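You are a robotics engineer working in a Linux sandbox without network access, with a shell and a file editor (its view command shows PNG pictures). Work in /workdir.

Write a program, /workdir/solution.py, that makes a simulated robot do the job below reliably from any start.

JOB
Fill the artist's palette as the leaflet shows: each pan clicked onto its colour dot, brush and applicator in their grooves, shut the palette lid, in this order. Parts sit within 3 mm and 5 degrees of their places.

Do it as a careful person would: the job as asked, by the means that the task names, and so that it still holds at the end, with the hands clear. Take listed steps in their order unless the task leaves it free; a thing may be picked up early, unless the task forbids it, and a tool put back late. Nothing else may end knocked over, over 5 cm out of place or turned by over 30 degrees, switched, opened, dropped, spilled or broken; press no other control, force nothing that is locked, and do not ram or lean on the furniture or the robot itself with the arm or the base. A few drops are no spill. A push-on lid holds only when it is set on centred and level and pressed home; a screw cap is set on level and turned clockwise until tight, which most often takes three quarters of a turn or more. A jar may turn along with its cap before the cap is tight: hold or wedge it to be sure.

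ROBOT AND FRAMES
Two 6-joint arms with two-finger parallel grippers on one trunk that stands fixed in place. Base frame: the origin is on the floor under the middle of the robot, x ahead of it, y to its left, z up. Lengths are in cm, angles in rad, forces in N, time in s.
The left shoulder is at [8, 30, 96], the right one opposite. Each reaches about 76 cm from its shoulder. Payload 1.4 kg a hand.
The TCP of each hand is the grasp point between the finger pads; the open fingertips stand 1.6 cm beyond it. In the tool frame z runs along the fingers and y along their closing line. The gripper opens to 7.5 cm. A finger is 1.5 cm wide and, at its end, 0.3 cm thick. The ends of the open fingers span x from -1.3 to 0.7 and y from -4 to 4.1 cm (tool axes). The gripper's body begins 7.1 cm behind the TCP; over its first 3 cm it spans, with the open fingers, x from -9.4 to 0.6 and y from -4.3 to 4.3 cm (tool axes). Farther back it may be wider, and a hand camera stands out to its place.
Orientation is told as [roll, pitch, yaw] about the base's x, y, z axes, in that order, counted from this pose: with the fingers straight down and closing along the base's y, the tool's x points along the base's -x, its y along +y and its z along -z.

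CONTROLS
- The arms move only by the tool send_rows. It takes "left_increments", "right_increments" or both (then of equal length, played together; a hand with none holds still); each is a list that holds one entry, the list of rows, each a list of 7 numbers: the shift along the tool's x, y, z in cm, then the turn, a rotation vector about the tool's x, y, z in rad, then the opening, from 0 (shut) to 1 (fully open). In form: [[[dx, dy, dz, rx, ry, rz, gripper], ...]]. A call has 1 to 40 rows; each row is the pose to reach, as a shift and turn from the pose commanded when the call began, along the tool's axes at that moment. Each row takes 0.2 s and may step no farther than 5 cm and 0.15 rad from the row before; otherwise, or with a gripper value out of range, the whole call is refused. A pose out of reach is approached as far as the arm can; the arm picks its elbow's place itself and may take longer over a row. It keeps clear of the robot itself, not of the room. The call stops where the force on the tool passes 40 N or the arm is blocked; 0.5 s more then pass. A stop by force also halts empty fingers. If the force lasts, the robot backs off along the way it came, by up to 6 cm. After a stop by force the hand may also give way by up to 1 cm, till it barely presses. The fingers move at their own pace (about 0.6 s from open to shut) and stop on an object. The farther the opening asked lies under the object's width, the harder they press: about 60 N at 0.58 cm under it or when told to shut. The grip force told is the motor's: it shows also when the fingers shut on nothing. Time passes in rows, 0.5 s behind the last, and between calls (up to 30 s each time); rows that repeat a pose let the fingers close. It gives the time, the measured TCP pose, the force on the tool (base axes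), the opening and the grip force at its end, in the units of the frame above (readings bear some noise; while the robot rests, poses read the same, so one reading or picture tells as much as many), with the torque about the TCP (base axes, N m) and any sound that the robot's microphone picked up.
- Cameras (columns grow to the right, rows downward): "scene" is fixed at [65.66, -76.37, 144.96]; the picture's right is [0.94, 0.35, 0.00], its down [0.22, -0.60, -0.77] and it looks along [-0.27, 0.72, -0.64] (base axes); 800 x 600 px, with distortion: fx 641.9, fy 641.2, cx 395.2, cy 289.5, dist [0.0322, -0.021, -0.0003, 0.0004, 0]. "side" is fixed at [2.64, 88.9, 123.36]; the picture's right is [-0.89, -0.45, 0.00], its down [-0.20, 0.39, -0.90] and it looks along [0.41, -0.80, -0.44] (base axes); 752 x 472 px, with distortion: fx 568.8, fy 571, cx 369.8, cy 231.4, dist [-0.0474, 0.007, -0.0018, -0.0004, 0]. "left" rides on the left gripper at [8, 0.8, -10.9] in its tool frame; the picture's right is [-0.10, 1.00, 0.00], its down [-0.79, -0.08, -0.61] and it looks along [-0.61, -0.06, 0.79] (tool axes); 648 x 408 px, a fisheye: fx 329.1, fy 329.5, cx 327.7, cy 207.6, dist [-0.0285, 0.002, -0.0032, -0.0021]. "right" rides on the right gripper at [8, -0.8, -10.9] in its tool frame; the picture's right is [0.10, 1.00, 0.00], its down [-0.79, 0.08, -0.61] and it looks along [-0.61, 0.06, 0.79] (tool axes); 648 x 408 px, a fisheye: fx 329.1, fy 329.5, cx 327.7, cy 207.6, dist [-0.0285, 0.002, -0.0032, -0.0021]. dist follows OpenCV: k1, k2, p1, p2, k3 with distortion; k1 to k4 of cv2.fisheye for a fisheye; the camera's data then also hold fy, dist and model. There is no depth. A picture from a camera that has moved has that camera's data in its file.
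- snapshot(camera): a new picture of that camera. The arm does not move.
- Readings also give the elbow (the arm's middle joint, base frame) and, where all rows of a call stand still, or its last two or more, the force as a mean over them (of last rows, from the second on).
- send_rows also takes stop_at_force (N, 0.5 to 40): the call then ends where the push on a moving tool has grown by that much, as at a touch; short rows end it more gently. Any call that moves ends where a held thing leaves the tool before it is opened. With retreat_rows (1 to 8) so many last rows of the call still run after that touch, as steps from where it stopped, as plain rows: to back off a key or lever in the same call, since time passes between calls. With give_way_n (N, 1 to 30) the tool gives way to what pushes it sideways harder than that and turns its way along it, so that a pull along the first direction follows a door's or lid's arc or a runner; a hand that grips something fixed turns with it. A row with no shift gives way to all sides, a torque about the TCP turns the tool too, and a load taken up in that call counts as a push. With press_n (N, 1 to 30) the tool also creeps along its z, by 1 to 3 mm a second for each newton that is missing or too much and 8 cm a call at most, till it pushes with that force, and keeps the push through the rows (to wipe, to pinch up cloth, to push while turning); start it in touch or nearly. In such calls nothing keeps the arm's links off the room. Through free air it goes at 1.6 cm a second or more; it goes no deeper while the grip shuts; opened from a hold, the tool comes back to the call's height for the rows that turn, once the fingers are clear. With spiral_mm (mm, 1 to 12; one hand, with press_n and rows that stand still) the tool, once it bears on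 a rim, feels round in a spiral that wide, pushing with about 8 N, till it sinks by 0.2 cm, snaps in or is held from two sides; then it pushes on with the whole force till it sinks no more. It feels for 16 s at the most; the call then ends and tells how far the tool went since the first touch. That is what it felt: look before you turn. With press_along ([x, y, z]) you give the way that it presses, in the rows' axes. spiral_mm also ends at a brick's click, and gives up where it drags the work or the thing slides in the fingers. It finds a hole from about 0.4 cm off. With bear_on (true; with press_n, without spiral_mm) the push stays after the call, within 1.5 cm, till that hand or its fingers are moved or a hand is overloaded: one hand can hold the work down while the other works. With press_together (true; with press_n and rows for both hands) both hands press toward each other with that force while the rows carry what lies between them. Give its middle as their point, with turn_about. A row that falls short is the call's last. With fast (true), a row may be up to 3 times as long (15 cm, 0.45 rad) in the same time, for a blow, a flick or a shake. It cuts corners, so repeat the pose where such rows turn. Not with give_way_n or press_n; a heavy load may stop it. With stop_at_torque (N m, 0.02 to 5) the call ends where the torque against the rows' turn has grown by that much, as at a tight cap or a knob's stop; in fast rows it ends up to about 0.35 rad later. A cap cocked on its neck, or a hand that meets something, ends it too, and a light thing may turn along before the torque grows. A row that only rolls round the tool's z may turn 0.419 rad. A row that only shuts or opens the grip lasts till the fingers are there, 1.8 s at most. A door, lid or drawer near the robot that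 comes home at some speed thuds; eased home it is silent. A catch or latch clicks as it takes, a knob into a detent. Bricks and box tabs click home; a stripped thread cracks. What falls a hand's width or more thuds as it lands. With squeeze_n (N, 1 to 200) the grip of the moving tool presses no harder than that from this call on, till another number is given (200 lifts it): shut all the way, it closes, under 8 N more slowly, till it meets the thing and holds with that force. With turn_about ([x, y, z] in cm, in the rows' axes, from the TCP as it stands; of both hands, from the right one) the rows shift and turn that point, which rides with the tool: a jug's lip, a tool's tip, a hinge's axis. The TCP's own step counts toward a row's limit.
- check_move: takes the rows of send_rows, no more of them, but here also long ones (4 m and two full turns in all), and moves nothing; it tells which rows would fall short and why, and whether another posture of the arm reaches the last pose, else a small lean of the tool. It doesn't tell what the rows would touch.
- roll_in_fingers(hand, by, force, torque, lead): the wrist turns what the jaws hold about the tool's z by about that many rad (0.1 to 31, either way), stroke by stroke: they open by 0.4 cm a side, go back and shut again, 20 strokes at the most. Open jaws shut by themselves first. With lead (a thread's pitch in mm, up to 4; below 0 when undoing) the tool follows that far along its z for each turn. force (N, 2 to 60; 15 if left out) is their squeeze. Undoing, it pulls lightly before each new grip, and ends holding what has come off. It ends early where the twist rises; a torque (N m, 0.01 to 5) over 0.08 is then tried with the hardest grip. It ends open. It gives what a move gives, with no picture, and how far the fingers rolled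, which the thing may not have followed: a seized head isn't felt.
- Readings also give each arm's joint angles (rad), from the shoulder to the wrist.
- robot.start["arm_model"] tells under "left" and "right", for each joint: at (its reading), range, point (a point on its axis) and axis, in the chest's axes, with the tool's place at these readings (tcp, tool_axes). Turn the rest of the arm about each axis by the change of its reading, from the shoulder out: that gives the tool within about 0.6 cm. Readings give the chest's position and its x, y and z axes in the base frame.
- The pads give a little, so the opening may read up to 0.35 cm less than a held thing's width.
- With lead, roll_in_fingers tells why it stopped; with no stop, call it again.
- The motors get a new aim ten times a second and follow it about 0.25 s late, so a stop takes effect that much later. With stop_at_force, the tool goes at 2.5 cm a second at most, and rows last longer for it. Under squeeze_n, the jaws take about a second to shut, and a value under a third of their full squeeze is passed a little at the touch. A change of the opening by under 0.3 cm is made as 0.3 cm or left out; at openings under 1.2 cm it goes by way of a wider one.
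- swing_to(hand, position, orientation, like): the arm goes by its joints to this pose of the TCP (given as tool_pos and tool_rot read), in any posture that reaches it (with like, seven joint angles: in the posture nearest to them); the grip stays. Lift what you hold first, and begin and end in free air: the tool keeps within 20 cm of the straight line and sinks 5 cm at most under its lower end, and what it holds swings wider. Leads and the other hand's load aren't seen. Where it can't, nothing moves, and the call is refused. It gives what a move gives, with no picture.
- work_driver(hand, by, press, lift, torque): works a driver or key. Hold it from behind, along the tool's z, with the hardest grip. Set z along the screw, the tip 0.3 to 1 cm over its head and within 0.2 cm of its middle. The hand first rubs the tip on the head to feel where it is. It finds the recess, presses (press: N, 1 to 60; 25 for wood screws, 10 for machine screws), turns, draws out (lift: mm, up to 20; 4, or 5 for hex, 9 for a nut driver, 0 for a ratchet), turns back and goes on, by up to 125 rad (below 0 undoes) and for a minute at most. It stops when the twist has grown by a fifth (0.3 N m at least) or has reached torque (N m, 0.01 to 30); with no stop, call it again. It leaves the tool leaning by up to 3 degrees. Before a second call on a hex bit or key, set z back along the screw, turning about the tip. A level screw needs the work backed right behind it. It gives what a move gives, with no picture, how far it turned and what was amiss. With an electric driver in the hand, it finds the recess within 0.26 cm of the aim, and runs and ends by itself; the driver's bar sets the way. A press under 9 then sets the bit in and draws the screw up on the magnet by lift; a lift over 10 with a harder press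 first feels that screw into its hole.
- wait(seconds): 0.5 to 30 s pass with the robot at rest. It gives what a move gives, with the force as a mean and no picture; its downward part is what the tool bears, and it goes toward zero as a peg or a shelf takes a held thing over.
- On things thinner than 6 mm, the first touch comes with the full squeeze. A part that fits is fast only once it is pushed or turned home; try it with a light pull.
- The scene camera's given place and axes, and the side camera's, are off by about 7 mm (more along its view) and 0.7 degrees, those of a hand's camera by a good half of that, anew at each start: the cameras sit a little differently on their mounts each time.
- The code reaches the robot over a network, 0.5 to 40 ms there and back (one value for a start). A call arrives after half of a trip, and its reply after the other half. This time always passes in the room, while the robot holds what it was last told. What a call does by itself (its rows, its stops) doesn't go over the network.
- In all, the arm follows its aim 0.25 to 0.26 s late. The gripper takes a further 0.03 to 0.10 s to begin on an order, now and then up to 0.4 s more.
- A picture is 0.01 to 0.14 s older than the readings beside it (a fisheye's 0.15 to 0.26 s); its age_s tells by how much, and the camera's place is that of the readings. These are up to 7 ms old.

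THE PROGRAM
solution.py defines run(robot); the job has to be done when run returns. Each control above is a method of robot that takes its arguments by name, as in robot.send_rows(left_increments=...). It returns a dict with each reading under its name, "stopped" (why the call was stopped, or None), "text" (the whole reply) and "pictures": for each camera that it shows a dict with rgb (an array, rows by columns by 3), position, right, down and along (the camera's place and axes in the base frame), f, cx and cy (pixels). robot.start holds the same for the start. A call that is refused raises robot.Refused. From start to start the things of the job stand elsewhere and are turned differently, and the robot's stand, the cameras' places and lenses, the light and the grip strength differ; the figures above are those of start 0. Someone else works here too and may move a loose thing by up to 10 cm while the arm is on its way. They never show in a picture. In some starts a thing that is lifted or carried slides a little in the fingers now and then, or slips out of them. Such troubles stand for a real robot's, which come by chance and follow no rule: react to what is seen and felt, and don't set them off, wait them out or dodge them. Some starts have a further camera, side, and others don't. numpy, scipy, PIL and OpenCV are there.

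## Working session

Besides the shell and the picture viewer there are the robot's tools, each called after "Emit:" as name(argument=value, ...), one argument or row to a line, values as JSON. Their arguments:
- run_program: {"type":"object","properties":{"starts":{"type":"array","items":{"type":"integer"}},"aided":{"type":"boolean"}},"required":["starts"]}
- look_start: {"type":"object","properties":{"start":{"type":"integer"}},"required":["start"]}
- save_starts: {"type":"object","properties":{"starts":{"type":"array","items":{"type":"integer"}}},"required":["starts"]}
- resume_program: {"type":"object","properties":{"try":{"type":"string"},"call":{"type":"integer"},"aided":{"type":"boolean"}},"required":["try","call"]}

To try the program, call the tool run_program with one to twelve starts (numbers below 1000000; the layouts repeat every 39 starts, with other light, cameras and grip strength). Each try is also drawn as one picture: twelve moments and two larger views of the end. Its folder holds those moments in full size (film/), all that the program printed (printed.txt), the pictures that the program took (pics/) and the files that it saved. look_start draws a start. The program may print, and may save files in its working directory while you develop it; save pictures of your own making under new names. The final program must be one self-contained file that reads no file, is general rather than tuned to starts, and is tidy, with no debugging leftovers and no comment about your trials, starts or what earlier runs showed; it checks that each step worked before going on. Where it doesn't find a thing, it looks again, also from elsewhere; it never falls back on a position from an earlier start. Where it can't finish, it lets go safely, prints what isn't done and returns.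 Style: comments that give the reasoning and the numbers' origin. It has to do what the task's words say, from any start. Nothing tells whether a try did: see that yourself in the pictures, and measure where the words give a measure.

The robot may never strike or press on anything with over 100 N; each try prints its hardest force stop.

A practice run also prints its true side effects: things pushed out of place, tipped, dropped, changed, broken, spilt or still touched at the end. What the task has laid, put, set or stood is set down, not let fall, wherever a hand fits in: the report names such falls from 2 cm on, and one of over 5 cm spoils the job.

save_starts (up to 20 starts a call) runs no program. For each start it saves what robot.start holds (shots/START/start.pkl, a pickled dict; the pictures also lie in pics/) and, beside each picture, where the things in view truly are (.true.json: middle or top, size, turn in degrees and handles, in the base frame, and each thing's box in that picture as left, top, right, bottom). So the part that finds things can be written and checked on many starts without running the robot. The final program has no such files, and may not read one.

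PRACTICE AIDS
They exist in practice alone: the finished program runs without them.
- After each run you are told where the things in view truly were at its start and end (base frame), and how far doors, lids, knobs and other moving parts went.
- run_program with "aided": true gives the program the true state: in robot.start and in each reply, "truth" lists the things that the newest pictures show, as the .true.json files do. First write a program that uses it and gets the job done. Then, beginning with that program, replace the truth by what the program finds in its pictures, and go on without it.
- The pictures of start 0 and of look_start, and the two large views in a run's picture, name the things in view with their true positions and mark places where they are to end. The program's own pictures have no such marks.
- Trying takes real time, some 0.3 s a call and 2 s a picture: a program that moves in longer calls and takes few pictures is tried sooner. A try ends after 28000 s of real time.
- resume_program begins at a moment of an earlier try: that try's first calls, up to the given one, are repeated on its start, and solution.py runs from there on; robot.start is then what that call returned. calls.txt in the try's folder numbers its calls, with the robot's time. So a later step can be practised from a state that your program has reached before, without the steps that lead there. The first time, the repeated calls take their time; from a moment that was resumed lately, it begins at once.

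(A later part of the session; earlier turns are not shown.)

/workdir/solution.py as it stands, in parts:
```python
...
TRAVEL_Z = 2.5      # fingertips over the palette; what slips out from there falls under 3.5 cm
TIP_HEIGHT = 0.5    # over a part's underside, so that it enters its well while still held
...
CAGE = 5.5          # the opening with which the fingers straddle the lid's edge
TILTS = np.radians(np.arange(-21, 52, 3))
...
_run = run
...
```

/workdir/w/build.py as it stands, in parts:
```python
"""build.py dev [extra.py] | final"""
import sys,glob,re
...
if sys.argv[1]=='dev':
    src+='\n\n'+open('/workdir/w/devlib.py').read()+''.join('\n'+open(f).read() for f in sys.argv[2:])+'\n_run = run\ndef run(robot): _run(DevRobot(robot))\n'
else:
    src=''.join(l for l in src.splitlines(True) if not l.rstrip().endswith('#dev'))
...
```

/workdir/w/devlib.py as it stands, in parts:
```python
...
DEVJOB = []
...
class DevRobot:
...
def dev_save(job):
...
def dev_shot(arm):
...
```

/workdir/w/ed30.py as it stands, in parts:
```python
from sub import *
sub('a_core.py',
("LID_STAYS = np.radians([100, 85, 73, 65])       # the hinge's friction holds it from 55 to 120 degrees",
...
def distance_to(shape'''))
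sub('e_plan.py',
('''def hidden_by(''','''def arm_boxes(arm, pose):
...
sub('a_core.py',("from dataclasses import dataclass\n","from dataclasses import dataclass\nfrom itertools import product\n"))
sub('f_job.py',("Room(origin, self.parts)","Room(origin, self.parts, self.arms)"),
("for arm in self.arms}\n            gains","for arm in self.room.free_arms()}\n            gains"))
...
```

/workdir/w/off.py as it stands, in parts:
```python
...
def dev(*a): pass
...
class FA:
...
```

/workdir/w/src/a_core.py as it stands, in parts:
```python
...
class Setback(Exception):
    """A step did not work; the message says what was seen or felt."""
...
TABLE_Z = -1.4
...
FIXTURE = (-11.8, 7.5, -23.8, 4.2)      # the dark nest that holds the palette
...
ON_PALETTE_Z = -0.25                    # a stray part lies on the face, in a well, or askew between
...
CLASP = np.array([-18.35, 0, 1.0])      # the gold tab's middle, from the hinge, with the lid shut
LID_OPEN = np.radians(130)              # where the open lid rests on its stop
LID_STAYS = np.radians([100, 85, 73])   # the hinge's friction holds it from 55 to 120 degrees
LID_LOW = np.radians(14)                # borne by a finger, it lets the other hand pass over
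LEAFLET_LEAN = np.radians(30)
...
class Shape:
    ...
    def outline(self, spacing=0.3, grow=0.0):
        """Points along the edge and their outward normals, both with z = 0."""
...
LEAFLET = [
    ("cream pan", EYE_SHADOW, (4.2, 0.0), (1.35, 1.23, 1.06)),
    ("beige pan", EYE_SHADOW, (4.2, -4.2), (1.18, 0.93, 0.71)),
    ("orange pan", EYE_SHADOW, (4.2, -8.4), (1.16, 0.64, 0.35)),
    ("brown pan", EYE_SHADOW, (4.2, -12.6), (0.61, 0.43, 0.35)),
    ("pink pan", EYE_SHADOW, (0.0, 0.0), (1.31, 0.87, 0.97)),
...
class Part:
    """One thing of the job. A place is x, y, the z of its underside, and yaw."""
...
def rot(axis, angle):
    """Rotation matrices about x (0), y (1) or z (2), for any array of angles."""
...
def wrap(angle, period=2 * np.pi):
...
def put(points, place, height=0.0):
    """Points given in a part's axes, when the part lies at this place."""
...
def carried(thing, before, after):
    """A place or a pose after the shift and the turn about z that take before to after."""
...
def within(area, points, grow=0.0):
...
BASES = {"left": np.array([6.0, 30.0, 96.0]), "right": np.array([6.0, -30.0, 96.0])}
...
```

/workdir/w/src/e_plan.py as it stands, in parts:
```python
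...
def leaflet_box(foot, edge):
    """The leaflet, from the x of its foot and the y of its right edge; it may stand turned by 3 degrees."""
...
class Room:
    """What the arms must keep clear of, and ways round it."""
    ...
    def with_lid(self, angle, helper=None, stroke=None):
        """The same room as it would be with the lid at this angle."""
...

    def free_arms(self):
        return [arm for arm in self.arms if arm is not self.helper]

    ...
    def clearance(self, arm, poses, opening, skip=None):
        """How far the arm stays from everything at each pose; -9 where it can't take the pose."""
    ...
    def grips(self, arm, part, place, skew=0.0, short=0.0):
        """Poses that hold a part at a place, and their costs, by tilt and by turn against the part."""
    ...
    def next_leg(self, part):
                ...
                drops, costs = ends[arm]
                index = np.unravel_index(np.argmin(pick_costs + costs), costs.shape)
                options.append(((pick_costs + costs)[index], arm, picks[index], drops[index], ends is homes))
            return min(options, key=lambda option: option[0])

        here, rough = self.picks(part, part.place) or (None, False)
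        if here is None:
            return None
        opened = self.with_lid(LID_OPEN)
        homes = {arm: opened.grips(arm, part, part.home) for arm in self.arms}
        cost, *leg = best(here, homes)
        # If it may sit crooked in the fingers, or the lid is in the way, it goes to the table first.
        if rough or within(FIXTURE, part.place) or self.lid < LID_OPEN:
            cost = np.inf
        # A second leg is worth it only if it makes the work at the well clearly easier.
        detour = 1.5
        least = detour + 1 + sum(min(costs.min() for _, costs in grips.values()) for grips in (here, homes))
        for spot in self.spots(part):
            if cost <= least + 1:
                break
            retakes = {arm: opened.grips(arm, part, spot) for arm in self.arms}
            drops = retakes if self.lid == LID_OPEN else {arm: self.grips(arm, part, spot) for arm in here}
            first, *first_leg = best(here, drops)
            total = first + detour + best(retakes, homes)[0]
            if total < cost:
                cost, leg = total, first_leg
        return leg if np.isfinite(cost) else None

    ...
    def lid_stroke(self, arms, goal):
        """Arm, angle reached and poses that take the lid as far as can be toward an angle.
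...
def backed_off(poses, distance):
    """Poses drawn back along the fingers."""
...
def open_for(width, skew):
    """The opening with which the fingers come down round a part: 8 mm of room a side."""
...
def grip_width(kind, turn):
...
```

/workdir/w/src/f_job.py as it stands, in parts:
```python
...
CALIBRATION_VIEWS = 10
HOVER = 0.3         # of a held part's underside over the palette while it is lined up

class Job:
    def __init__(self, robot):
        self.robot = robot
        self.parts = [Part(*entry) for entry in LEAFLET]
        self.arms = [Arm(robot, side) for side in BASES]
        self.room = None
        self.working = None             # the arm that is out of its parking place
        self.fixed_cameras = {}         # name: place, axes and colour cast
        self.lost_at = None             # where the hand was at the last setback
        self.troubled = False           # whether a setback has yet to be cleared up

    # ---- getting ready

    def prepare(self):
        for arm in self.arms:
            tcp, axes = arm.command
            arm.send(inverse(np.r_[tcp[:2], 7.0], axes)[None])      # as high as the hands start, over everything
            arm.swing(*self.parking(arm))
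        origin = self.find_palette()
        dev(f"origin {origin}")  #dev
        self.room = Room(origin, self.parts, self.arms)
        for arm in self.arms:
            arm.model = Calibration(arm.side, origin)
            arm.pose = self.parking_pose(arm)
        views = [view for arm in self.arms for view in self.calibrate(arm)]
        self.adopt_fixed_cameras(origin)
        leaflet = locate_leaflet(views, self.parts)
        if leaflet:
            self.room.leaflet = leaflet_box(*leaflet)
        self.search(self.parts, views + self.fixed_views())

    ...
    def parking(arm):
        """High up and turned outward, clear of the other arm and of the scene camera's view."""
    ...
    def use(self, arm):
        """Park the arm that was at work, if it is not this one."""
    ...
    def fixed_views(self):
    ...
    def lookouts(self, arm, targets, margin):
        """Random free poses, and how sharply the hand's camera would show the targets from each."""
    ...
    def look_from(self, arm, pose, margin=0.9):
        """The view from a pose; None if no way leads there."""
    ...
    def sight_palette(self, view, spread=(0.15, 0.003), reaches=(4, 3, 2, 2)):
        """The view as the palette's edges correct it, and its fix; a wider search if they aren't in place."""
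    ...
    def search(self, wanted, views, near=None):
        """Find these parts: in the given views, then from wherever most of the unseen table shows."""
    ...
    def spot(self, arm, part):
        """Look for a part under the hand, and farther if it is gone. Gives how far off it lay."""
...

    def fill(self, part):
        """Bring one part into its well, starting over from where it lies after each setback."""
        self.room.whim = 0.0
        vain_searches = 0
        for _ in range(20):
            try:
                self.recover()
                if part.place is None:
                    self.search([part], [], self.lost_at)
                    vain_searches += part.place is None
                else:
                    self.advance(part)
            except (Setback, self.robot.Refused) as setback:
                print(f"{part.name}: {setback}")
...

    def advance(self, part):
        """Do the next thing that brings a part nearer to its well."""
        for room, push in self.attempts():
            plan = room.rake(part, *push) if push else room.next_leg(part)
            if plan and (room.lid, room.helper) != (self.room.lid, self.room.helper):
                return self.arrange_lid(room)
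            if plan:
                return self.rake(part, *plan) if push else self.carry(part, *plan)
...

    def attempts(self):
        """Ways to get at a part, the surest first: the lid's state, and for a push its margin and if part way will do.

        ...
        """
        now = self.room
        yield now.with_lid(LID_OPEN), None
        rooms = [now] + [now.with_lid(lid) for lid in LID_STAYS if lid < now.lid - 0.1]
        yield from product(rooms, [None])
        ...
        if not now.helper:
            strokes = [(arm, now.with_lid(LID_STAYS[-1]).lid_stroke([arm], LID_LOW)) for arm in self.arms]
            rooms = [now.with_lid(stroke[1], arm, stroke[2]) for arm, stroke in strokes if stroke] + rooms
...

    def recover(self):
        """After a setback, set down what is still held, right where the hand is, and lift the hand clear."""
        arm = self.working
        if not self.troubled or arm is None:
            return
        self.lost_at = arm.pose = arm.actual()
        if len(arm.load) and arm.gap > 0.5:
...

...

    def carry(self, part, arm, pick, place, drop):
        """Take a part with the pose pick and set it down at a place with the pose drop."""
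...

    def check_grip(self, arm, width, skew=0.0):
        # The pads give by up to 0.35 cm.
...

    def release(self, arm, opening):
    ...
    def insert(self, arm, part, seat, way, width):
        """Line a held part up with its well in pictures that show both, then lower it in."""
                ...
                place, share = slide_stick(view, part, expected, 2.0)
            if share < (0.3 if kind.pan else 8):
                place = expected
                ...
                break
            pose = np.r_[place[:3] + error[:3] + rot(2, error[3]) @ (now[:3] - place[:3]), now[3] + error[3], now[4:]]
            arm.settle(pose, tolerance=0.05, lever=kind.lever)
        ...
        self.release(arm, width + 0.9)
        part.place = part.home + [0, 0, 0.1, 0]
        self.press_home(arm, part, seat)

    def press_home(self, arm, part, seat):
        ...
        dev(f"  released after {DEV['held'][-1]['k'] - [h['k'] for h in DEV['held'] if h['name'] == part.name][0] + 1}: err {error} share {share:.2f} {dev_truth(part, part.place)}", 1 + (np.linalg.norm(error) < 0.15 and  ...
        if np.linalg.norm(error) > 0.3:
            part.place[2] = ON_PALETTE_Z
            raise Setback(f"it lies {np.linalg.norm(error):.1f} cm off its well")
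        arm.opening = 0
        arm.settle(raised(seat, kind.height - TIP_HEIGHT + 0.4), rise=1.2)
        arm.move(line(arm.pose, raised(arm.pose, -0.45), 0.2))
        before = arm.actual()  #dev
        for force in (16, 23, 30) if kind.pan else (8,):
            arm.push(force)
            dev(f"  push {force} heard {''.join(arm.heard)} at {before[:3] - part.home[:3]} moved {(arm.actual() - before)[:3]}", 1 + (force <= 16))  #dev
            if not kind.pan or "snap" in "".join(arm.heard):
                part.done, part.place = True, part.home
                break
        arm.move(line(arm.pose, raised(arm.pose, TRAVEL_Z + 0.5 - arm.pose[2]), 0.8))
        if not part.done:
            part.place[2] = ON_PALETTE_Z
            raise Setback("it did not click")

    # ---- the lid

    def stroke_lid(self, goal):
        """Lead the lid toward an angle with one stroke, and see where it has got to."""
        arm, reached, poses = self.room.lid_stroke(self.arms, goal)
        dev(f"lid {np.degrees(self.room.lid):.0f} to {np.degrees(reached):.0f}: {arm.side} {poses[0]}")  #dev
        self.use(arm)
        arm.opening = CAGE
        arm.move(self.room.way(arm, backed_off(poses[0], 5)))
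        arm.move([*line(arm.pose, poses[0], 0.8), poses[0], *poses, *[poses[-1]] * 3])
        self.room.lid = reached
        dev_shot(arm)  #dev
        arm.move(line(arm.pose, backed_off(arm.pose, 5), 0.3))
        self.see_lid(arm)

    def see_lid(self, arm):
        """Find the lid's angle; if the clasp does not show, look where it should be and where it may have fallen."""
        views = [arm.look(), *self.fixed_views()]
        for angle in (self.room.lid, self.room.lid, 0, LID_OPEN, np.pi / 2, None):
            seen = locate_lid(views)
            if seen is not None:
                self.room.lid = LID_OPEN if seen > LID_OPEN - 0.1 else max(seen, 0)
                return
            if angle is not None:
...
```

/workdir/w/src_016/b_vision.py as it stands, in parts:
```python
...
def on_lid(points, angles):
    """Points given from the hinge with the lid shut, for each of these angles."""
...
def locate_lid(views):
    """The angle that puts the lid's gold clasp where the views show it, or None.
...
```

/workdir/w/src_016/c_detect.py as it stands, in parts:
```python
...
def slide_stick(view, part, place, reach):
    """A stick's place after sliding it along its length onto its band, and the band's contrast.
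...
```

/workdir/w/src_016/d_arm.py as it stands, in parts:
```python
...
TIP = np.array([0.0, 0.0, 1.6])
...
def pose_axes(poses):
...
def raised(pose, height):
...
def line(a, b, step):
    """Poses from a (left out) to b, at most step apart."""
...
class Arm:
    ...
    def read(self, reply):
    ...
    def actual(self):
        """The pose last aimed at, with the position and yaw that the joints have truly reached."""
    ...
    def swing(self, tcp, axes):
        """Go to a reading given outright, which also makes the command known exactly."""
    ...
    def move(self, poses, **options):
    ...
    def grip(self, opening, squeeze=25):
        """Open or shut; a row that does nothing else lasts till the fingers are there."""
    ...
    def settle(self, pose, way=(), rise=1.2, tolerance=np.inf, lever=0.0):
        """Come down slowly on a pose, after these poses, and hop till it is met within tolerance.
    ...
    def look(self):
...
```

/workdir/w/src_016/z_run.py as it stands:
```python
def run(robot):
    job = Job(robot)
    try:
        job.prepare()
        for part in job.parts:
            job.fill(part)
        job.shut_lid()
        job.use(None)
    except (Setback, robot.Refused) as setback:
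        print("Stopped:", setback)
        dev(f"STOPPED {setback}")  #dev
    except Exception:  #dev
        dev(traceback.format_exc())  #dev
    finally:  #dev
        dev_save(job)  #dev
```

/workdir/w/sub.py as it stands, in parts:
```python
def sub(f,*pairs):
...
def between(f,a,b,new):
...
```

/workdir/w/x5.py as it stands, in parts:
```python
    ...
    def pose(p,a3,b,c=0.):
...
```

```bash
cd /workdir; ls runs | tr '\n' ' '; for r in runs/014_start25 runs/014_start10; do grep -n -A22 -E "^brush|^applicator" $r/dev.txt | grep -v -E "settle err|picture" | cut -c1-230; done
```

```text
003_start0 004_start0 005_start0 005_start22 005_start9 006_start9 007_start9 008_start9 009_start9 010_start9 011_start9 012_start15 012_start9 013_start40 013_start42 013_start43 013_start44 013_start46 013_start47 014_start10 014_start13 014_start2 014_start25 015_start15 015_start22 015_start9 016_start15 557:brush: left [-9. 19.] tilt 0 to home t=1010
560-~  spot moved [-0.01  0.11 -0.01 -0.  ] [vs truth [-0.04  0.06 -0.01] a0.3 tilt 0]
563-~  gripped gap 1.1 miss [-0.09  0.   -0.08]
566-~  palette share 0.74
567-~  align 0 err [ 0.07 -0.02  0.1  -0.22] share 21.43 inhand [-0.1 -0.   0.   0. ] model [ 0.01 -0.05 -0.06  0.  ] [vs truth [-0.01 -0.13 -0.1 ] a0.2 tilt 0]
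574-~  palette share 0.70
575-~  align 1 err [-0.02 -0.05 -0.    0.18] share 20.04 inhand [-0.04 -0.    0.    0.  ] model [ 0.01 -0.07 -0.04  0.  ] [vs truth [-0.02 -0.1  -0.1 ] a-0.2 tilt 0]
576-~  lowered by [ 0.01 -0.09 -0.54] of 0.80 heard  F [-0.2, 0.2, 1.4]
578-~  palette share 0.75
579-  released after 2: err [ 0.02  0.18  0.   -0.01] share 0.35 [vs truth [-0.02  0.03  0.1 ] a-0.1 tilt 0]
--
582:applicator: left [ 7. 27.] tilt 3 to home t=1318
585-~  spot moved [ 0.05  0.17 -0.   -0.03] [vs truth [-0.02  0.07 -0.03] a0.0 tilt 0]
588-~  gripped gap 1.03 miss [ 0.    0.   -0.14]
591-  share 0.64, searching
592-~  palette share 0.66
593-~  align 0 err [-0.05  0.12  0.08 -0.14] share 27.26 inhand [-0.02 -0.    0.    0.  ] model [ 0.04 -0.09 -0.03  0.  ] [vs truth [-0.09 -0.17 -0.2 ] a0.1 tilt 0]
600-~  palette share 0.67
601-~  align 1 err [-0.05  0.09 -0.05 -0.13] share 28.51 inhand [0. 0. 0. 0.] model [ 0.   -0.09  0.02  0.  ] [vs truth [-0.09 -0.14 -0.07] a0.1 tilt 0]
619:brush: left [ 7. 24.] tilt 0 to home t=1312
622-~  spot moved [-0.02 -0.   -0.02 -0.  ] [vs truth [-0.09  0.01 -0.03] a-0.3 tilt 0]
625-~  gripped gap 1.15 miss [-0.19  0.   -0.35]
628-~  palette share 0.80
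629-~  align 0 err [ 0.07 -0.06  0.09  0.13] share 28.73 inhand [-0.02  0.    0.    0.  ] model [ 0.   -0.    0.01 -0.  ] [vs truth [-0.01 -0.09  0.01] a-0.1 tilt 1]
633-~  palette share 0.79
634-~  align 1 err [ 0.02  0.05  0.   -0.03] share 28.65 inhand [ 0. -0.  0.  0.] model [-0.02 -0.03  0.01 -0.  ] [vs truth [-0.06 -0.1  -0.  ] a0.0 tilt 1]
635-~  lowered by [-0.09  0.09 -0.48] of 0.80 heard  F [-3.1, 1.3, 3.6]
637-~  palette share 0.83
638-  released after 2: err [ 0.02  0.22  0.   -0.04] share 0.44 [vs truth [-0.12 -0.03  0.1 ] a-0.4 tilt 0]
640-~  push 8 heard  at [0.06 1.13 1.15] moved [0.03 0.04 0.03]
641:applicator: left [-9. 21.] tilt 0 to home t=1505
644-~  spot moved [ 0.25  0.11 -0.   -0.01] [vs truth [ 0.01  0.05 -0.03] a0.2 tilt 0]
646-~  gripped gap 1.04 miss [-0.1   0.   -0.09]
649-~  palette share 0.77
650-~  align 0 err [ 0.03 -0.09 -0.2   0.12] share 40.97 inhand [-0.16 -0.    0.    0.  ] model [-0.01 -0.05  0.04 -0.  ] [vs truth [-0.07 -0.16 -0.03] a-0.1 tilt 1]
657-~  palette share 0.79
658-~  align 1 err [ 0.    0.05 -0.2  -0.24] share 40.02 inhand [0. 0. 0. 0.] model [ 0.01 -0.04  0.03 -0.  ] [vs truth [-0.04 -0.2  -0.02] a0.2 tilt 1]
659-~  lowered by [ 0.08  0.08 -0.93] of 1.00 heard  F [-0.3, 0.4, 1.5]
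661-~  palette share 0.82
662-  released after 2: err [ 0.01  0.16  0.   -0.01] share 0.69 [vs truth [-0.13 -0.09  0.07] a-0.1 tilt 0]
```

```bash
cd /workdir; grep -h -E "push (16|8|23|30)|released after" runs/013_start4*/dev.txt runs/014_start{25,10,2}/dev.txt | cut -c1-150 | awk 'NR<=150' | sed -e 's/heard//' -e 's/released after//' | paste - - | cut -c1-210 | head -80
```

```text
  push 16  ['snap'] at [-0.1   0.04  1.19] moved [ 0.15 -0.21 -0.06]	  push 16  [''] at [-0.04  0.87  1.2 ] moved [-0.  -0.1  0. ]
  push 16  [''] at [-0.12 -0.07  0.95] moved [0.01 0.01 0.05]	  push 16  ['snap'] at [ 0.05 -0.03  1.22] moved [ 0.02 -0.12 -0.12]
  push 16  [''] at [0.06 1.01 1.44] moved [0.02 0.   0.01]	  push 16  [''] at [0.02 0.09 1.01] moved [0.02 0.03 0.01]
  push 16  ['snap'] at [-0.03  0.18  1.21] moved [-0.01 -0.02 -0.08]	  push 16  [''] at [0.09 1.05 1.37] moved [-0.04 -0.05  0.04]
  push 16  [''] at [-0.08 -0.03  1.02] moved [ 0.08 -0.09 -0.03]	  push 16  ['snap'] at [0.02 0.26 1.31] moved [-0.04  0.   -0.11]
  push 16  [''] at [0.25 0.93 1.57] moved [ 0.14  0.01 -1.01]	  push 16  [''] at [-0.04 -0.05  1.  ] moved [-0.06  0.02 -0.  ]
  push 16  ['snap'] at [-0.02 -0.11  1.24] moved [ 0.03 -0.07 -0.1 ]	  push 16  [''] at [-0.06  1.1   1.35] moved [0.03 0.01 0.02]
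  push 16  [''] at [0.08 0.03 0.93] moved [ 0.01 -0.    0.05]	~   1: err [ 0.01 -0.    0.    0.  ] share 0.77 [vs truth [-0.04 -0.05 -0.05] tilt 0]
~  push 16  snap at [0.02 0.   1.21] moved [-0.1   0.01 -0.11]	~   1: err [0.01 0.   0.   0.  ] share 0.83 [vs truth [-0.04 -0.05 -0.05] tilt 0]
~  push 16  snap at [0.18 0.03 1.26] moved [-0.11  0.07 -0.15]	~   5: err [ 0.02 -0.01  0.    0.  ] share 0.73 [vs truth [-0.03 -0.06 -0.05] tilt 0]
~  push 16  snap at [-0.03 -0.    1.23] moved [-0.13 -0.06 -0.14]	~   4: err [-0.03  0.02  0.    0.  ] share 0.93 [vs truth [-0.08 -0.03 -0.06] tilt 0]
~  push 16  snap at [-0.01 -0.14  1.16] moved [ 0.03 -0.06 -0.05]	~   2: err [0.01 0.03 0.   0.  ] share 0.77 [vs truth [-0.04 -0.02 -0.05] tilt 0]
~  push 16  snap at [-0.24  0.23  1.33] moved [-0.01 -0.08 -0.08]	   2: err [-0.07  0.13  0.   -0.  ] share 0.40 [vs truth [-0.02 -0.02 -0.15] tilt 14]
~  push 16  snap at [ 0.04 -0.07  1.54] moved [-0.09 -0.19 -0.39]	~   2: err [ 0.01 -0.04  0.    0.  ] share 0.77 [vs truth [-0.04 -0.09 -0.05] tilt 0]
~  push 16  snap at [-0.32 -0.11  1.32] moved [-0.    0.04 -0.1 ]	~   3: err [ 0.   -0.05  0.   -0.  ] share 0.73 [vs truth [-0.05 -0.1  -0.05] tilt 0]
~  push 16  snap at [0.   0.14 1.21] moved [-0.05 -0.03 -0.08]	~   2: err [ 0.06 -0.    0.    0.  ] share 0.90 [vs truth [ 0.01 -0.05 -0.06] tilt 0]
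~  push 16   at [-0.12 -0.16  1.2 ] moved [-0.    0.05  0.05]	  push 23   at [-0.12 -0.16  1.2 ] moved [-0.02 -0.03 -0.05]
  push 30  snap at [-0.12 -0.16  1.2 ] moved [ 0.06 -0.04 -0.07]	~   2: err [ 0.02 -0.03  0.    0.  ] share 0.63 [vs truth [-0.03 -0.18 -0.05] tilt 0]
~  push 16  snap at [-0.16  0.07  1.16] moved [-0.02 -0.01 -0.08]	~   1: err [0.05 0.01 0.   0.  ] share 0.67 [vs truth [-0.   -0.14 -0.05] tilt 0]
~  push 16  snap at [-0.17 -0.14  1.32] moved [-0.03 -0.09 -0.13]	~   5: err [-0.02 -0.02  0.    0.  ] share 0.70 [vs truth [ 0.03 -0.17 -0.05] tilt 0]
~  push 16  snap at [0.04 0.06 1.17] moved [-0.12 -0.06 -0.08]	   2: err [-0.17 -0.04  0.   -0.01] share 0.79 [vs truth [-0.02  0.11 -0.35] a-0.2 tilt 0]
~  push 16   at [ 0.01 -0.22  1.54] moved [ 0.01 -0.04 -0.  ]	  push 23   at [ 0.01 -0.22  1.54] moved [ 0.03 -0.14 -0.02]
  push 30   at [ 0.01 -0.22  1.54] moved [ 0.09  0.02 -0.14]	~   7: err [-0.01 -0.04  0.   -0.02] share 0.54 [vs truth [-0.06 -0.19 -0.06] a0.5 tilt 0]
~  push 16  snap at [-0.03  0.19  1.22] moved [ 0.05 -0.15 -0.14]	   3: err [ 0.02  0.06  0.   -0.03] share 0.39 [vs truth [-0.03 -0.09 -0.05] a-0.6 tilt 0]
~  push 16  snap at [0.04 0.06 1.22] moved [ 0.06 -0.19 -0.14]	   3: err [-0.04 -0.01  0.    0.01] share 0.46 
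~  push 16  snap at [ 0.04 -0.08  1.21] moved [-0.01 -0.04 -0.11]	   2: err [ 0.02  0.18  0.   -0.01] share 0.35 [vs truth [-0.02  0.03  0.1 ] a-0.1 tilt 0]
~  push 8   at [-0.01  1.12  1.21] moved [-0.01  0.05 -0.02]	   5: err [ 0.03  0.2   0.   -0.01] share 0.66 [vs truth [-0.01 -0.05  0.07] a-0.1 tilt 0]
~  push 8   at [-0.   -0.07  1.  ] moved [ 0.02 -0.03  0.03]	~   2: err [0.02 0.02 0.   0.  ] share 0.83 [vs truth [-0.03 -0.03 -0.06] tilt 0]
~  push 16  snap at [-0.04  0.1   1.18] moved [-0.05 -0.03 -0.1 ]	~   4: err [-0.03 -0.03  0.    0.  ] share 0.90 [vs truth [-0.08 -0.08 -0.05] tilt 0]
~  push 16  snap at [0.1  0.04 1.19] moved [ 0.07  0.16 -0.02]	~   5: err [-0.01 -0.04  0.    0.  ] share 0.93 [vs truth [-0.06 -0.09 -0.06] tilt 0]
~  push 16  snap at [ 0.06 -0.01  1.22] moved [-0.03  0.01 -0.14]	~   3: err [0.03 0.06 0.   0.  ] share 0.60 [vs truth [-0.02  0.01 -0.05] tilt 0]
~  push 16  snap at [-0.12 -0.15  1.24] moved [ 0.13 -0.07 -0.11]	~   4: err [-0.02  0.    0.    0.  ] share 0.93 [vs truth [-0.07 -0.05 -0.05] tilt 0]
~  push 16  snap at [-0.2   0.27  1.23] moved [ 0.01 -0.01 -0.01]	~   2: err [0.   0.03 0.   0.  ] share 0.90 [vs truth [-0.05 -0.12 -0.05] tilt 0]
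~  push 16  snap at [ 0.05 -0.05  1.18] moved [-0.   -0.02 -0.09]	~   4: err [-0.01 -0.    0.   -0.  ] share 0.83 [vs truth [-0.06 -0.15 -0.05] tilt 0]
~  push 16  snap at [-0.02  0.02  1.19] moved [ 0.02  0.05 -0.1 ]	~   2: err [ 0.02 -0.03  0.   -0.  ] share 0.83 [vs truth [-0.03 -0.18 -0.05] tilt 0]
~  push 16  snap at [ 0.15 -0.15  1.31] moved [-0.06  0.05 -0.2 ]	~   5: err [0.02 0.   0.   0.  ] share 0.77 [vs truth [-0.03 -0.05 -0.05] tilt 0]
~  push 16  snap at [0.19 0.23 1.29] moved [-0.    0.03 -0.07]	~   2: err [-0.01 -0.01  0.    0.  ] share 0.83 [vs truth [ 0.04 -0.16 -0.06] tilt 0]
~  push 16  snap at [ 0.05 -0.02  1.21] moved [ 0.    0.01 -0.11]	~   2: err [ 0.04 -0.01  0.    0.  ] share 0.93 [vs truth [-0.01 -0.06 -0.05] tilt 0]
~  push 16  snap at [-0.13 -0.24  1.13] moved [-0.09  0.03 -0.07]	~   3: err [ 0.01 -0.    0.   -0.  ] share 0.83 [vs truth [-0.04 -0.15 -0.05] tilt 0]
~  push 16  snap at [-0.16  0.15  1.15] moved [-0.06 -0.08 -0.04]	~   2: err [-0.01 -0.    0.    0.  ] share 0.82 [vs truth [-0.06 -0.15 -0.06] a0.0 tilt 0]
~  push 16  snap at [0.02 0.15 1.21] moved [-0.04 -0.01 -0.12]	   1: err [0.03 0.05 0.   0.01] share 0.43 [vs truth [-0.02 -0.1  -0.05] a0.1 tilt 0]
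~  push 16  snap at [-0.03 -0.14  1.19] moved [ 0.11  0.08 -0.07]	~   3: err [ 0.   -0.01  0.    0.  ] share 0.52 
~  push 16  snap at [ 0.09 -0.22  1.2 ] moved [-0.1   0.13 -0.07]	   2: err [ 0.02  0.22  0.   -0.04] share 0.44 [vs truth [-0.12 -0.03  0.1 ] a-0.4 tilt 0]
~  push 8   at [0.06 1.13 1.15] moved [0.03 0.04 0.03]	   2: err [ 0.01  0.16  0.   -0.01] share 0.69 [vs truth [-0.13 -0.09  0.07] a-0.1 tilt 0]
~  push 8   at [0.05 0.14 0.95] moved [-0.05  0.03  0.01]	~   2: err [ 0.02 -0.    0.    0.  ] share 0.53 [vs truth [-0.03 -0.05 -0.05] tilt 0]
~  push 16  snap at [ 0.31 -0.22  1.44] moved [ 0.01 -0.   -0.04]	
```

```bash
cd /workdir/w; cat > ed31.py <<'E'
from sub import *
sub('f_job.py',
('''        self.troubled = False           # whether a setback has yet to be cleared up
''','''        self.troubled = False           # whether a setback has yet to be cleared up
        self.shut = False
'''))
between('f_job.py','    def fill(self, part):','    def advance(','''    def attempt(self, what, step):
        """Clear up after the last setback, then take a step. Gives whether it went well."""
        try:
            self.recover()
            step()
            return True
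        except (Setback, self.robot.Refused) as setback:
            print(f"{what}: {setback}")
            dev(f"SETBACK {what}: {setback}")  #dev
            self.troubled = True
            return False

    def fill_palette(self):
        """All pans, then the brush, then the applicator. A pan that fails gets a second turn after the others."""
        pans, sticks = self.parts[:-2], self.parts[-2:]
        for pan in pans * 2:
            self.fill(pan)
        for _ in range(3):
            for stick in sticks:
                if all(part.done for part in self.parts[:self.parts.index(stick)]):
                    self.fill(stick)
            if not all(part.done for part in self.parts):
                break
            if self.attempt("last look", lambda: self.inspect(sticks)):
                return
        raise Setback("the palette is not full")

    def fill(self, part):
        """Bring one part into its well, starting over from where it lies after each setback."""
        setbacks = 0
        for _ in range(30):
            if part.done or setbacks == 6:
                break
            self.room.whim = 0.7 * setbacks
            setbacks += not self.attempt(part.name, lambda: self.advance(part))

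    def inspect(self, sticks):
        """No snap holds the sticks, so see that they still lie in their grooves."""
        arm = self.working
        poses, sharp = self.lookouts(arm, np.array([stick.home[:3] for stick in sticks]), 2)
        view = self.look_from(arm, poses[sharp.min(1).argmax()]) or arm.look()
        view = self.sight_palette(view)[0] or view
        for stick in sticks:
            place, contrast = slide_stick(view, stick, stick.home, 2.0)
            dev(f"inspect {stick.name} {place - stick.home} {contrast:.1f}")  #dev
            if contrast < BAND_CONTRAST or np.linalg.norm(place - stick.home) > 0.6:
                stick.done, stick.place, self.lost_at = False, None, stick.home
                raise Setback(f"the {stick.name} does not show in its groove")

''')
sub('f_job.py',
('''        """Do the next thing that brings a part nearer to its well."""
        for room, push in self.attempts():''','''        """Do the next thing that brings a part nearer to its well."""
        if part.place is None:
            self.search([part], [], self.lost_at)
        if part.place is None:
            raise Setback("it is nowhere to be seen")
        for room, push in self.approaches():'''),
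("    def attempts(self):","    def approaches(self):"),
('''        arm = self.working
        if not self.troubled or arm is None:
            return
''','''        arm, troubled, self.troubled = self.working, self.troubled, False
        if not troubled or arm is None:
            return
'''),
('''            arm.swing(*self.parking(arm))
        self.troubled = False
''','''            arm.swing(*self.parking(arm))
'''),
("share < (0.3 if kind.pan else 8)","share < (0.3 if kind.pan else BAND_CONTRAST)"),
("HOVER = 0.3 ","BAND_CONTRAST = 8   # grey levels; a stick's band shows 20 to 40, the bare groove next to none\nHOVER = 0.3 "),
("pose = np.r_[place[:3] + error[:3] + rot(2, error[3]) @ (now[:3] - place[:3]), now[3] + error[3], now[4:]]","pose = carried(now, place, place + error)"),
("        part.place = part.home + [0, 0, 0.1, 0]\n","        part.place = part.home + [0, 0, 0.1 * kind.pan, 0]      # a pan stands on its catch till it is pressed\n"),
)
between('f_job.py','    def carry(self','    def check_grip(','''    def carry(self, part, arm, pick, drop, home):
        """Take a part with the pose pick and set it down with the pose drop, on the table or at home."""
        kind, planned, turn = part.kind, part.place, pick[3] - part.place[3]
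        width, skew = float(grip_width(kind, turn)), 0 if kind.body.round else wrap(turn, np.pi / 2)
        dev(f"{part.name}: {arm.side} {pick[:2].round()} tilt {np.degrees(pick[4]):.0f} skew {skew:.2f} to {'home' if home else drop[:2]} t={arm.clock:.0f}")  #dev
        self.use(arm)
        arm.opening = open_for(width, skew)
        above = raised(pick, TRAVEL_Z - pick[2])
        arm.settle(raised(above, -0.6), self.room.way(arm, above), rise=0.6)
        if self.spot(arm, part) > 1.0:
            return
        pick = carried(pick, planned, part.place)
        if self.room.clearance(arm, raised(pick, np.array([0, 1.2])), arm.opening, part).min() < -0.35:
            return                      # something now lies where a finger was to go
        arm.settle(pick, rise=1.6, tolerance=0.15, lever=2)
        arm.grip(0)
        self.check_grip(arm, width, skew)
        # The pads centre the part and square it to their faces; along them it stays where it lay.
        miss = (arm.actual() - pick)[:3] @ rot(2, pick[3]) * [1, 0, 1]
        dev(f"  gripped gap {arm.gap} miss {miss}", 2)  #dev
        dev_shot(arm)  #dev
        held, part.place = part.place + [0, 0, 0, skew], None
        arm.load = (put(kind.body.outline(1.5)[0], held) - pick[:3]) @ pose_axes(pick) + TIP
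        laid, drop = carried(held, pick, drop), drop + np.r_[rot(2, drop[3]) @ miss, 0, 0, 0]
        arm.move(line(pick, raised(pick, TRAVEL_Z + 0.4 - pick[2]), 0.8))
        way = self.room.way(arm, raised(drop, TRAVEL_Z - drop[2]))
        if home:
            return self.insert(arm, part, drop, way, width)
        arm.settle(raised(drop, 0.4), way, rise=TRAVEL_Z - drop[2] - 0.4)
        self.check_grip(arm, width, skew)
        arm.move(line(arm.pose, raised(drop, -0.4 if within(FIXTURE, held) else -0.15), 0.2))
        self.release(arm, open_for(width, skew))
        part.place = np.r_[laid[:2], TABLE_Z, laid[3]]

''')
between('f_job.py','        if np.linalg.norm(error) > 0.3:\n            part.place[2]',None,'''        part.place[2] = ON_PALETTE_Z
        if np.linalg.norm(error) > 0.3:
            raise Setback(f"it lies {np.linalg.norm(error):.1f} cm off its well")
        if not kind.pan and slide_stick(fixed, part, part.home, 0.6)[1] < BAND_CONTRAST:
            part.place = None
            raise Setback("it does not show in its groove")
        arm.opening = 0
        top = raised(seat, kind.height - TIP_HEIGHT)
        arm.settle(raised(top, 0.4), rise=1.2)
        arm.move(line(arm.pose, raised(top, -0.05), 0.2))
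        # Most pans snap at 16 N, but the joints' friction may take half of a push.
        for force in (16, 23, 30, 36) if kind.pan else (8,):
            arm.push(force)
            # A part that sits on its rim holds the fingertips 3 to 5 mm higher.
            proud = arm.actual()[2] - top[2]
            dev(f"  push {force} heard {''.join(arm.heard)} proud {proud:.2f}", 1 + (force <= 16 and abs(proud) < 0.1))  #dev
            part.done = "snap" in "".join(arm.heard) if kind.pan else proud < 0.17
            if part.done or (proud > 0.3 and force > 20):
                break
        if part.done:
            part.place = part.home
        arm.move(line(arm.pose, raised(arm.pose, TRAVEL_Z + 0.5 - arm.pose[2]), 0.8))
        if not part.done:
            raise Setback(f"it has not gone home, and stands {proud:.1f} cm proud")

    # ---- the lid

    def lead_lid(self, goal, arms):
        """Lead the lid toward an angle with one stroke. Gives the arm, still at the lid, and its poses."""
        stroke = self.room.lid_stroke(arms, goal)
        if stroke is None:
            raise Setback("no hand reaches the lid")
        arm, reached, poses = stroke
        dev(f"lid {np.degrees(self.room.lid):.0f} to {np.degrees(reached):.0f}: {arm.side} {poses[0]}")  #dev
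        self.use(arm)
        arm.opening = CAGE
        arm.move(self.room.way(arm, backed_off(poses[0], 5)))
        arm.move([*line(arm.pose, poses[0], 0.8), poses[0], *poses, *[poses[-1]] * 3])
        self.room.lid = reached
        dev_shot(arm)  #dev
        return arm, poses

    def leave_lid(self, arm):
        """Draw the fingers off the lid's edge, and see where it has got to."""
        arm.move(line(arm.pose, backed_off(arm.pose, 5), 0.3))
        self.see_lid(arm)

    def see_lid(self, arm):
        """Find the lid's angle; if the clasp does not show, look where it should be and where it may have fallen."""
        views = [arm.look(), *self.fixed_views()]
        for angle in (self.room.lid, self.room.lid, 0, LID_OPEN, np.pi / 2, None):
            seen = locate_lid(views)
            if seen is not None:
                self.room.lid = LID_OPEN if seen > LID_OPEN - 0.1 else max(seen, 0)
                return
            if angle is not None:
                poses, sharp = self.lookouts(arm, on_lid(CLASP + np.outer([-3, 0, 3], [0, 1, 0]), angle), 3)
                views += filter(None, [self.look_from(arm, poses[sharp.min(1).argmax()], 2)])
        raise Setback("no camera shows the lid's clasp")

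    def swing_lid(self, goal):
        """Stand the lid at an angle that the hinge holds, or lay it back on its stop."""
        for _ in range(5):
            if self.room.lid < LID_STAYS[-1] / 2:
                raise Setback("the lid has fallen shut")
            if abs(goal - self.room.lid) < 0.1:
                return
            # The lid trails the middle between the fingers by 1 to 7 degrees.
            self.leave_lid(self.lead_lid(goal - 0.06 * (goal < self.room.lid), self.arms)[0])
        raise Setback("the lid does not follow the fingers")

    def arrange_lid(self, room):
        """Take the lid toward the state that it has in that room."""
        if self.room.helper:
            self.lift_lid()
        elif room.helper:
            self.swing_lid(LID_START)
            self.room.helper, self.room.stroke = self.lead_lid(LID_LOW, [room.helper])
            self.working = None
        else:
            self.swing_lid(room.lid)

    def lift_lid(self):
        """If a hand bears the lid, let it go back up the way it came."""
        arm, stroke = self.room.helper, self.room.stroke
        if arm:
            self.use(arm)
            self.room.lid, self.room.helper = LID_START, None
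            arm.move([*stroke[::-1], *[stroke[0]] * 3])
            self.leave_lid(arm)

    def shut_lid(self):
        """Lower the lid on a finger, and draw that out when it is all but down."""
        def lower():
            if self.room.lid > LID_STAYS[-1] / 2:
                self.swing_lid(min(self.room.lid, LID_STAYS[-1]))
                self.leave_lid(self.lead_lid(0.05, self.arms)[0])
            else:
                self.see_lid(self.working or self.arms[0])

        for _ in range(4):
            self.shut = self.attempt("lid", lower) and self.room.lid < 0.07
            if self.shut:
                return
        raise Setback("the lid is not seen to be shut")

    # ---- the whole

    def work(self):
        self.prepare()
        self.fill_palette()
        self.shut_lid()

    def withdraw(self):
        """Leave the lid standing by itself and the hands parked."""
        if self.room:
            self.lift_lid()
            self.use(None)
''')
sub('f_job.py',("now.with_lid(LID_STAYS[-1]).lid_stroke","now.with_lid(LID_START).lid_stroke"))
sub('a_core.py',("LID_LOW = ","LID_START = np.radians(80)              # a stroke down from here and back leaves it standing\nLID_LOW = "))
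open('src/z_run.py','w').write('''def run(robot):
    job = Job(robot)
    try:  #dev
        job.attempt = job.attempt  #dev
        dev_hook(job)  #dev
    except NameError:  #dev
        pass  #dev
    job.attempt("stopped", job.work)
    for _ in range(3):
        if job.attempt("withdrawing", job.withdraw):
            break
    left = [f"the {part.name} is not in its place" for part in job.parts if not part.done]
    left += ["the lid is not shut"] * (not job.shut)
    print("Not done: " + "; ".join(left) if left else "The palette is filled and shut.")
''')
open('src/z_run.py','w').write('''def run(robot):
    job = Job(robot)
    job.attempt("stopped", job.work)
    for _ in range(3):
        if job.attempt("withdrawing", job.withdraw):
            break
    left = [f"the {part.name} is not in its place" for part in job.parts if not part.done]
    left += ["the lid is not shut"] * (not job.shut)
    print("Not done: " + "; ".join(left) if left else "The palette is filled and shut.")
''')
s=open('build.py').read()
s=s.replace("def run(robot): _run(DevRobot(robot))\\n'","def run(robot):\\n    try: _run(DevRobot(robot))\\n    except Exception: dev(traceback.format_exc()); print(traceback.format_exc())\\n    finally: dev_save(DEVJOB[0])\\n'")
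open('build.py','w').write(s)
E
python ed31.py; cd ..; cat > w/p16.py <<'E'
from off import *
from multiprocessing import Pool
def job(xy):
    o=np.r_[xy,75.37]; parts=[Part(*a) for a in LEAFLET]; arms=[FA(n,o) for n in BASES]; room=Room(o,parts,arms); room.leaflet=leaflet_box(14,-5)
    s=f'{xy}'
    for start,goal in ((85,14),(80,14),(73,14)):
        s+=f' | {start}:'
        for a in arms:
            r=room.with_lid(np.radians(start)).lid_stroke([a],np.radians(goal)); s+=f' {a.side[0]}'+('-' if r is None else f'{np.degrees(r[1]):.0f}')
    for p in parts: p.place=p.home
    s+=' | close'
    for start in (79,73,67):
        r=room.with_lid(np.radians(start)).lid_stroke(arms,0.05); s+=f' {r[0].side[0]}{np.degrees(r[1]):.0f}'
    s+=' | open'
    for start,goal in ((130,70),(70,130)):
        r=room.with_lid(np.radians(start)).lid_stroke(arms,np.radians(goal)); s+=' -' if r is None else f' {r[0].side[0]}{np.degrees(r[1]):.0f}'
    return s
if __name__=='__main__':
    for t in Pool(2).imap(job,[(x,y) for x in (38.25,43.25,48.25,53.25) for y in (4.75,14.75,24.75)]): print(t,flush=True)
E
time python w/p16.py
```

```text
(38.25, 4.75) | 85: l14 r14 | 80: l14 r14 | 73: l14 r14 | close l13 l10 r10 | open r70 r130
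(38.25, 14.75) | 85: l14 r14 | 80: l14 r14 | 73: l14 r14 | close l13 l10 r10 | open r70 r130
(38.25, 24.75) | 85: l14 r14 | 80: l14 r14 | 73: l14 r14 | close l13 l10 l10 | open r70 r130
(43.25, 4.75) | 85: l14 r14 | 80: l14 r14 | 73: l14 r14 | close l9 r10 l10 | open r70 r130
(43.25, 14.75) | 85: l14 r14 | 80: l14 r14 | 73: l14 r14 | close r9 r10 l10 | open r70 r130
(43.25, 24.75) | 85: l14 r14 | 80: l14 r14 | 73: l14 r14 | close r9 r10 l10 | open r70 l130
(48.25, 4.75) | 85: l14 r14 | 80: l14 r14 | 73: l14 r14 | close r9 r10 r10 | open r70 r130
(48.25, 14.75) | 85: l14 r14 | 80: l14 r14 | 73: l14 r14 | close r9 r10 l10 | open r70 r130
(48.25, 24.75) | 85: l14 r14 | 80: l14 r14 | 73: l14 r14 | close r9 r10 l10 | open r70 r130
(53.25, 4.75) | 85: l14 r14 | 80: l14 r14 | 73: l14 r14 | close r9 r10 r10 | open r93 r123
(53.25, 14.75) | 85: l14 r14 | 80: l14 r14 | 73: l14 r14 | close r9 r10 l10 | open r93 r123
(53.25, 24.75) | 85: l14 r14 | 80: l14 r14 | 73: l14 r14 | close r9 r10 l10 | open r93 r123
real	2m6.740s
user	4m4.922s
sys	0m1.769s
```

```bash
cd /workdir; cat > w/p17.py <<'E'
from off import *
from multiprocessing import Pool
def job(xy):
    o=np.r_[xy,75.37]; parts=[Part(*a) for a in LEAFLET]; arms=[FA(n,o) for n in BASES]; room=Room(o,parts,arms); room.leaflet=leaflet_box(14,-5)
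    s=f'{xy}'
    for lid in (130,118,112,106,100):
        for p in parts: p.place=None
        cs=[];ts=[]
        for p in parts:
            c=[room.with_lid(np.radians(lid)).grips(a,p,p.home)[1].min(1) for a in arms]; c=np.min(c,0); cs.append(c.min()); ts.append(np.degrees(TILTS[c.argmin()])); p.place=p.home
        s+=f' | {lid}: worst {max(cs):.1f} tilt {ts[int(np.argmax(cs))]:.0f} #{int(np.argmax(cs))} mean {np.mean(cs):.1f}'
    return s
if __name__=='__main__':
    for t in Pool(2).imap(job,[(x,y) for x in (43.25,48.25,53.25) for y in (4.75,14.75,24.75)]): print(t,flush=True)
E
time python w/p17.py
```

```text
(43.25, 4.75) | 130: worst 0.6 tilt 0 #12 mean 0.4 | 118: worst 0.6 tilt 0 #12 mean 0.5 | 112: worst 0.6 tilt 6 #1 mean 0.5 | 106: worst 2.8 tilt 30 #12 mean 0.7 | 100: worst 3.8 tilt 36 #12 mean 0.9
(43.25, 14.75) | 130: worst 0.5 tilt 0 #12 mean 0.4 | 118: worst 0.5 tilt 3 #0 mean 0.5 | 112: worst 0.6 tilt 0 #0 mean 0.5 | 106: worst 2.8 tilt 30 #12 mean 0.7 | 100: worst 3.8 tilt 36 #12 mean 0.9
(43.25, 24.75) | 130: worst 0.6 tilt 0 #15 mean 0.4 | 118: worst 0.6 tilt 3 #0 mean 0.5 | 112: worst 0.7 tilt 0 #0 mean 0.5 | 106: worst 2.8 tilt 30 #12 mean 0.7 | 100: worst 3.8 tilt 36 #12 mean 1.0
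(48.25, 4.75) | 130: worst 1.1 tilt -6 #1 mean 0.5 | 118: worst 1.1 tilt -6 #1 mean 0.6 | 112: worst 1.1 tilt -6 #1 mean 0.6 | 106: worst 2.8 tilt 30 #12 mean 0.8 | 100: worst 3.8 tilt 36 #12 mean 1.0
(48.25, 14.75) | 130: worst 1.0 tilt 15 #12 mean 0.5 | 118: worst 1.0 tilt 0 #12 mean 0.5 | 112: worst 1.0 tilt 0 #3 mean 0.6 | 106: worst 2.8 tilt 30 #12 mean 0.7 | 100: worst 3.8 tilt 36 #12 mean 1.0
(48.25, 24.75) | 130: worst 0.8 tilt 12 #12 mean 0.5 | 118: worst 0.9 tilt 12 #12 mean 0.5 | 112: worst 1.0 tilt 12 #12 mean 0.5 | 106: worst 2.8 tilt 30 #12 mean 0.7 | 100: worst 3.8 tilt 36 #12 mean 1.0
(53.25, 4.75) | 130: worst 2.2 tilt 27 #1 mean 1.0 | 118: worst 2.2 tilt 27 #1 mean 1.0 | 112: worst 2.2 tilt 27 #1 mean 1.0 | 106: worst 2.8 tilt 30 #1 mean 1.2 | 100: worst 3.8 tilt 36 #1 mean 1.4
(53.25, 14.75) | 130: worst 1.9 tilt 24 #12 mean 0.9 | 118: worst 1.9 tilt 24 #12 mean 0.9 | 112: worst 2.1 tilt 24 #3 mean 0.9 | 106: worst 2.8 tilt 30 #12 mean 1.0 | 100: worst 3.8 tilt 36 #12 mean 1.2
(53.25, 24.75) | 130: worst 1.5 tilt 21 #12 mean 0.6 | 118: worst 1.5 tilt 21 #12 mean 0.6 | 112: worst 2.0 tilt 24 #12 mean 0.7 | 106: worst 2.8 tilt 30 #12 mean 0.8 | 100: worst 3.8 tilt 36 #12 mean 1.0
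real	0m29.061s
user	0m49.350s
sys	0m4.115s
```

```bash
cd /workdir/w; cat > ed32.py <<'E'
from sub import *
sub('a_core.py',("LID_START = np.radians(80)              # a stroke down from here and back leaves it standing\n","LID_START = LID_STAYS[1]                # a stroke down from here and back leaves it standing\n"),
("LID_STAYS = ","LID_WIDE = np.radians(108)              # from here on it is out of the way at the wells\nLID_STAYS = "))
sub('e_plan.py',("    def free_arms(self):","    def opened(self):\n        return self if self.lid > LID_WIDE else self.with_lid(LID_OPEN)\n\n    def free_arms(self):"),
("opened = self.with_lid(LID_OPEN)","opened = self.opened()"),
("or self.lid < LID_OPEN:","or self is not opened:"),
("retakes if self.lid == LID_OPEN else","retakes if self is opened else"))
sub('f_job.py',("        yield now.with_lid(LID_OPEN), None\n","        yield now.opened(), None\n"),
("if abs(goal - self.room.lid) < 0.1:","if abs(goal - self.room.lid) < 0.1 or min(goal, self.room.lid) > LID_WIDE:"))
E
python ed32.py; cd ..; python w/build.py dev w/e3.py; python -m pyflakes solution.py 2>/dev/null | head; timeout 500 python w/p8.py 6 11 27 29 2 36 | cut -c1-250
```

```text
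2089 lines
6 10s tilt42 relay3 LID14r relay33 LID130 relay3/-0/0.1
11 25s tilt33 relay42 relay24 LID14r [blue pan [16. -6.] l rake [-3. -1.] [ 16.  34. -91.]] relay45 LID130 relay45/17/0.2 relay15/0/0.3 relay-6/-17/0.1
27 13s tilt30 relay3 LID14r [purple pan [ 20. -16.] l rake [-3. -1.] [-30.  42.  46.]] relay39 LID130 relay6/-0/0.1 relay0/0/0.0
29 35s tilt30 relay0 LID100 relay51/0/1.1 LID130 relay51/-0/1.1 relay12/0/0.2
2 15s tilt39 LID85 relay48 LID130 relay-3/0/0.9
36 17s tilt39 LID73 relay51 LID130 relay21/-0/0.3 relay42/0/1.2 relay0/0/0.0
```

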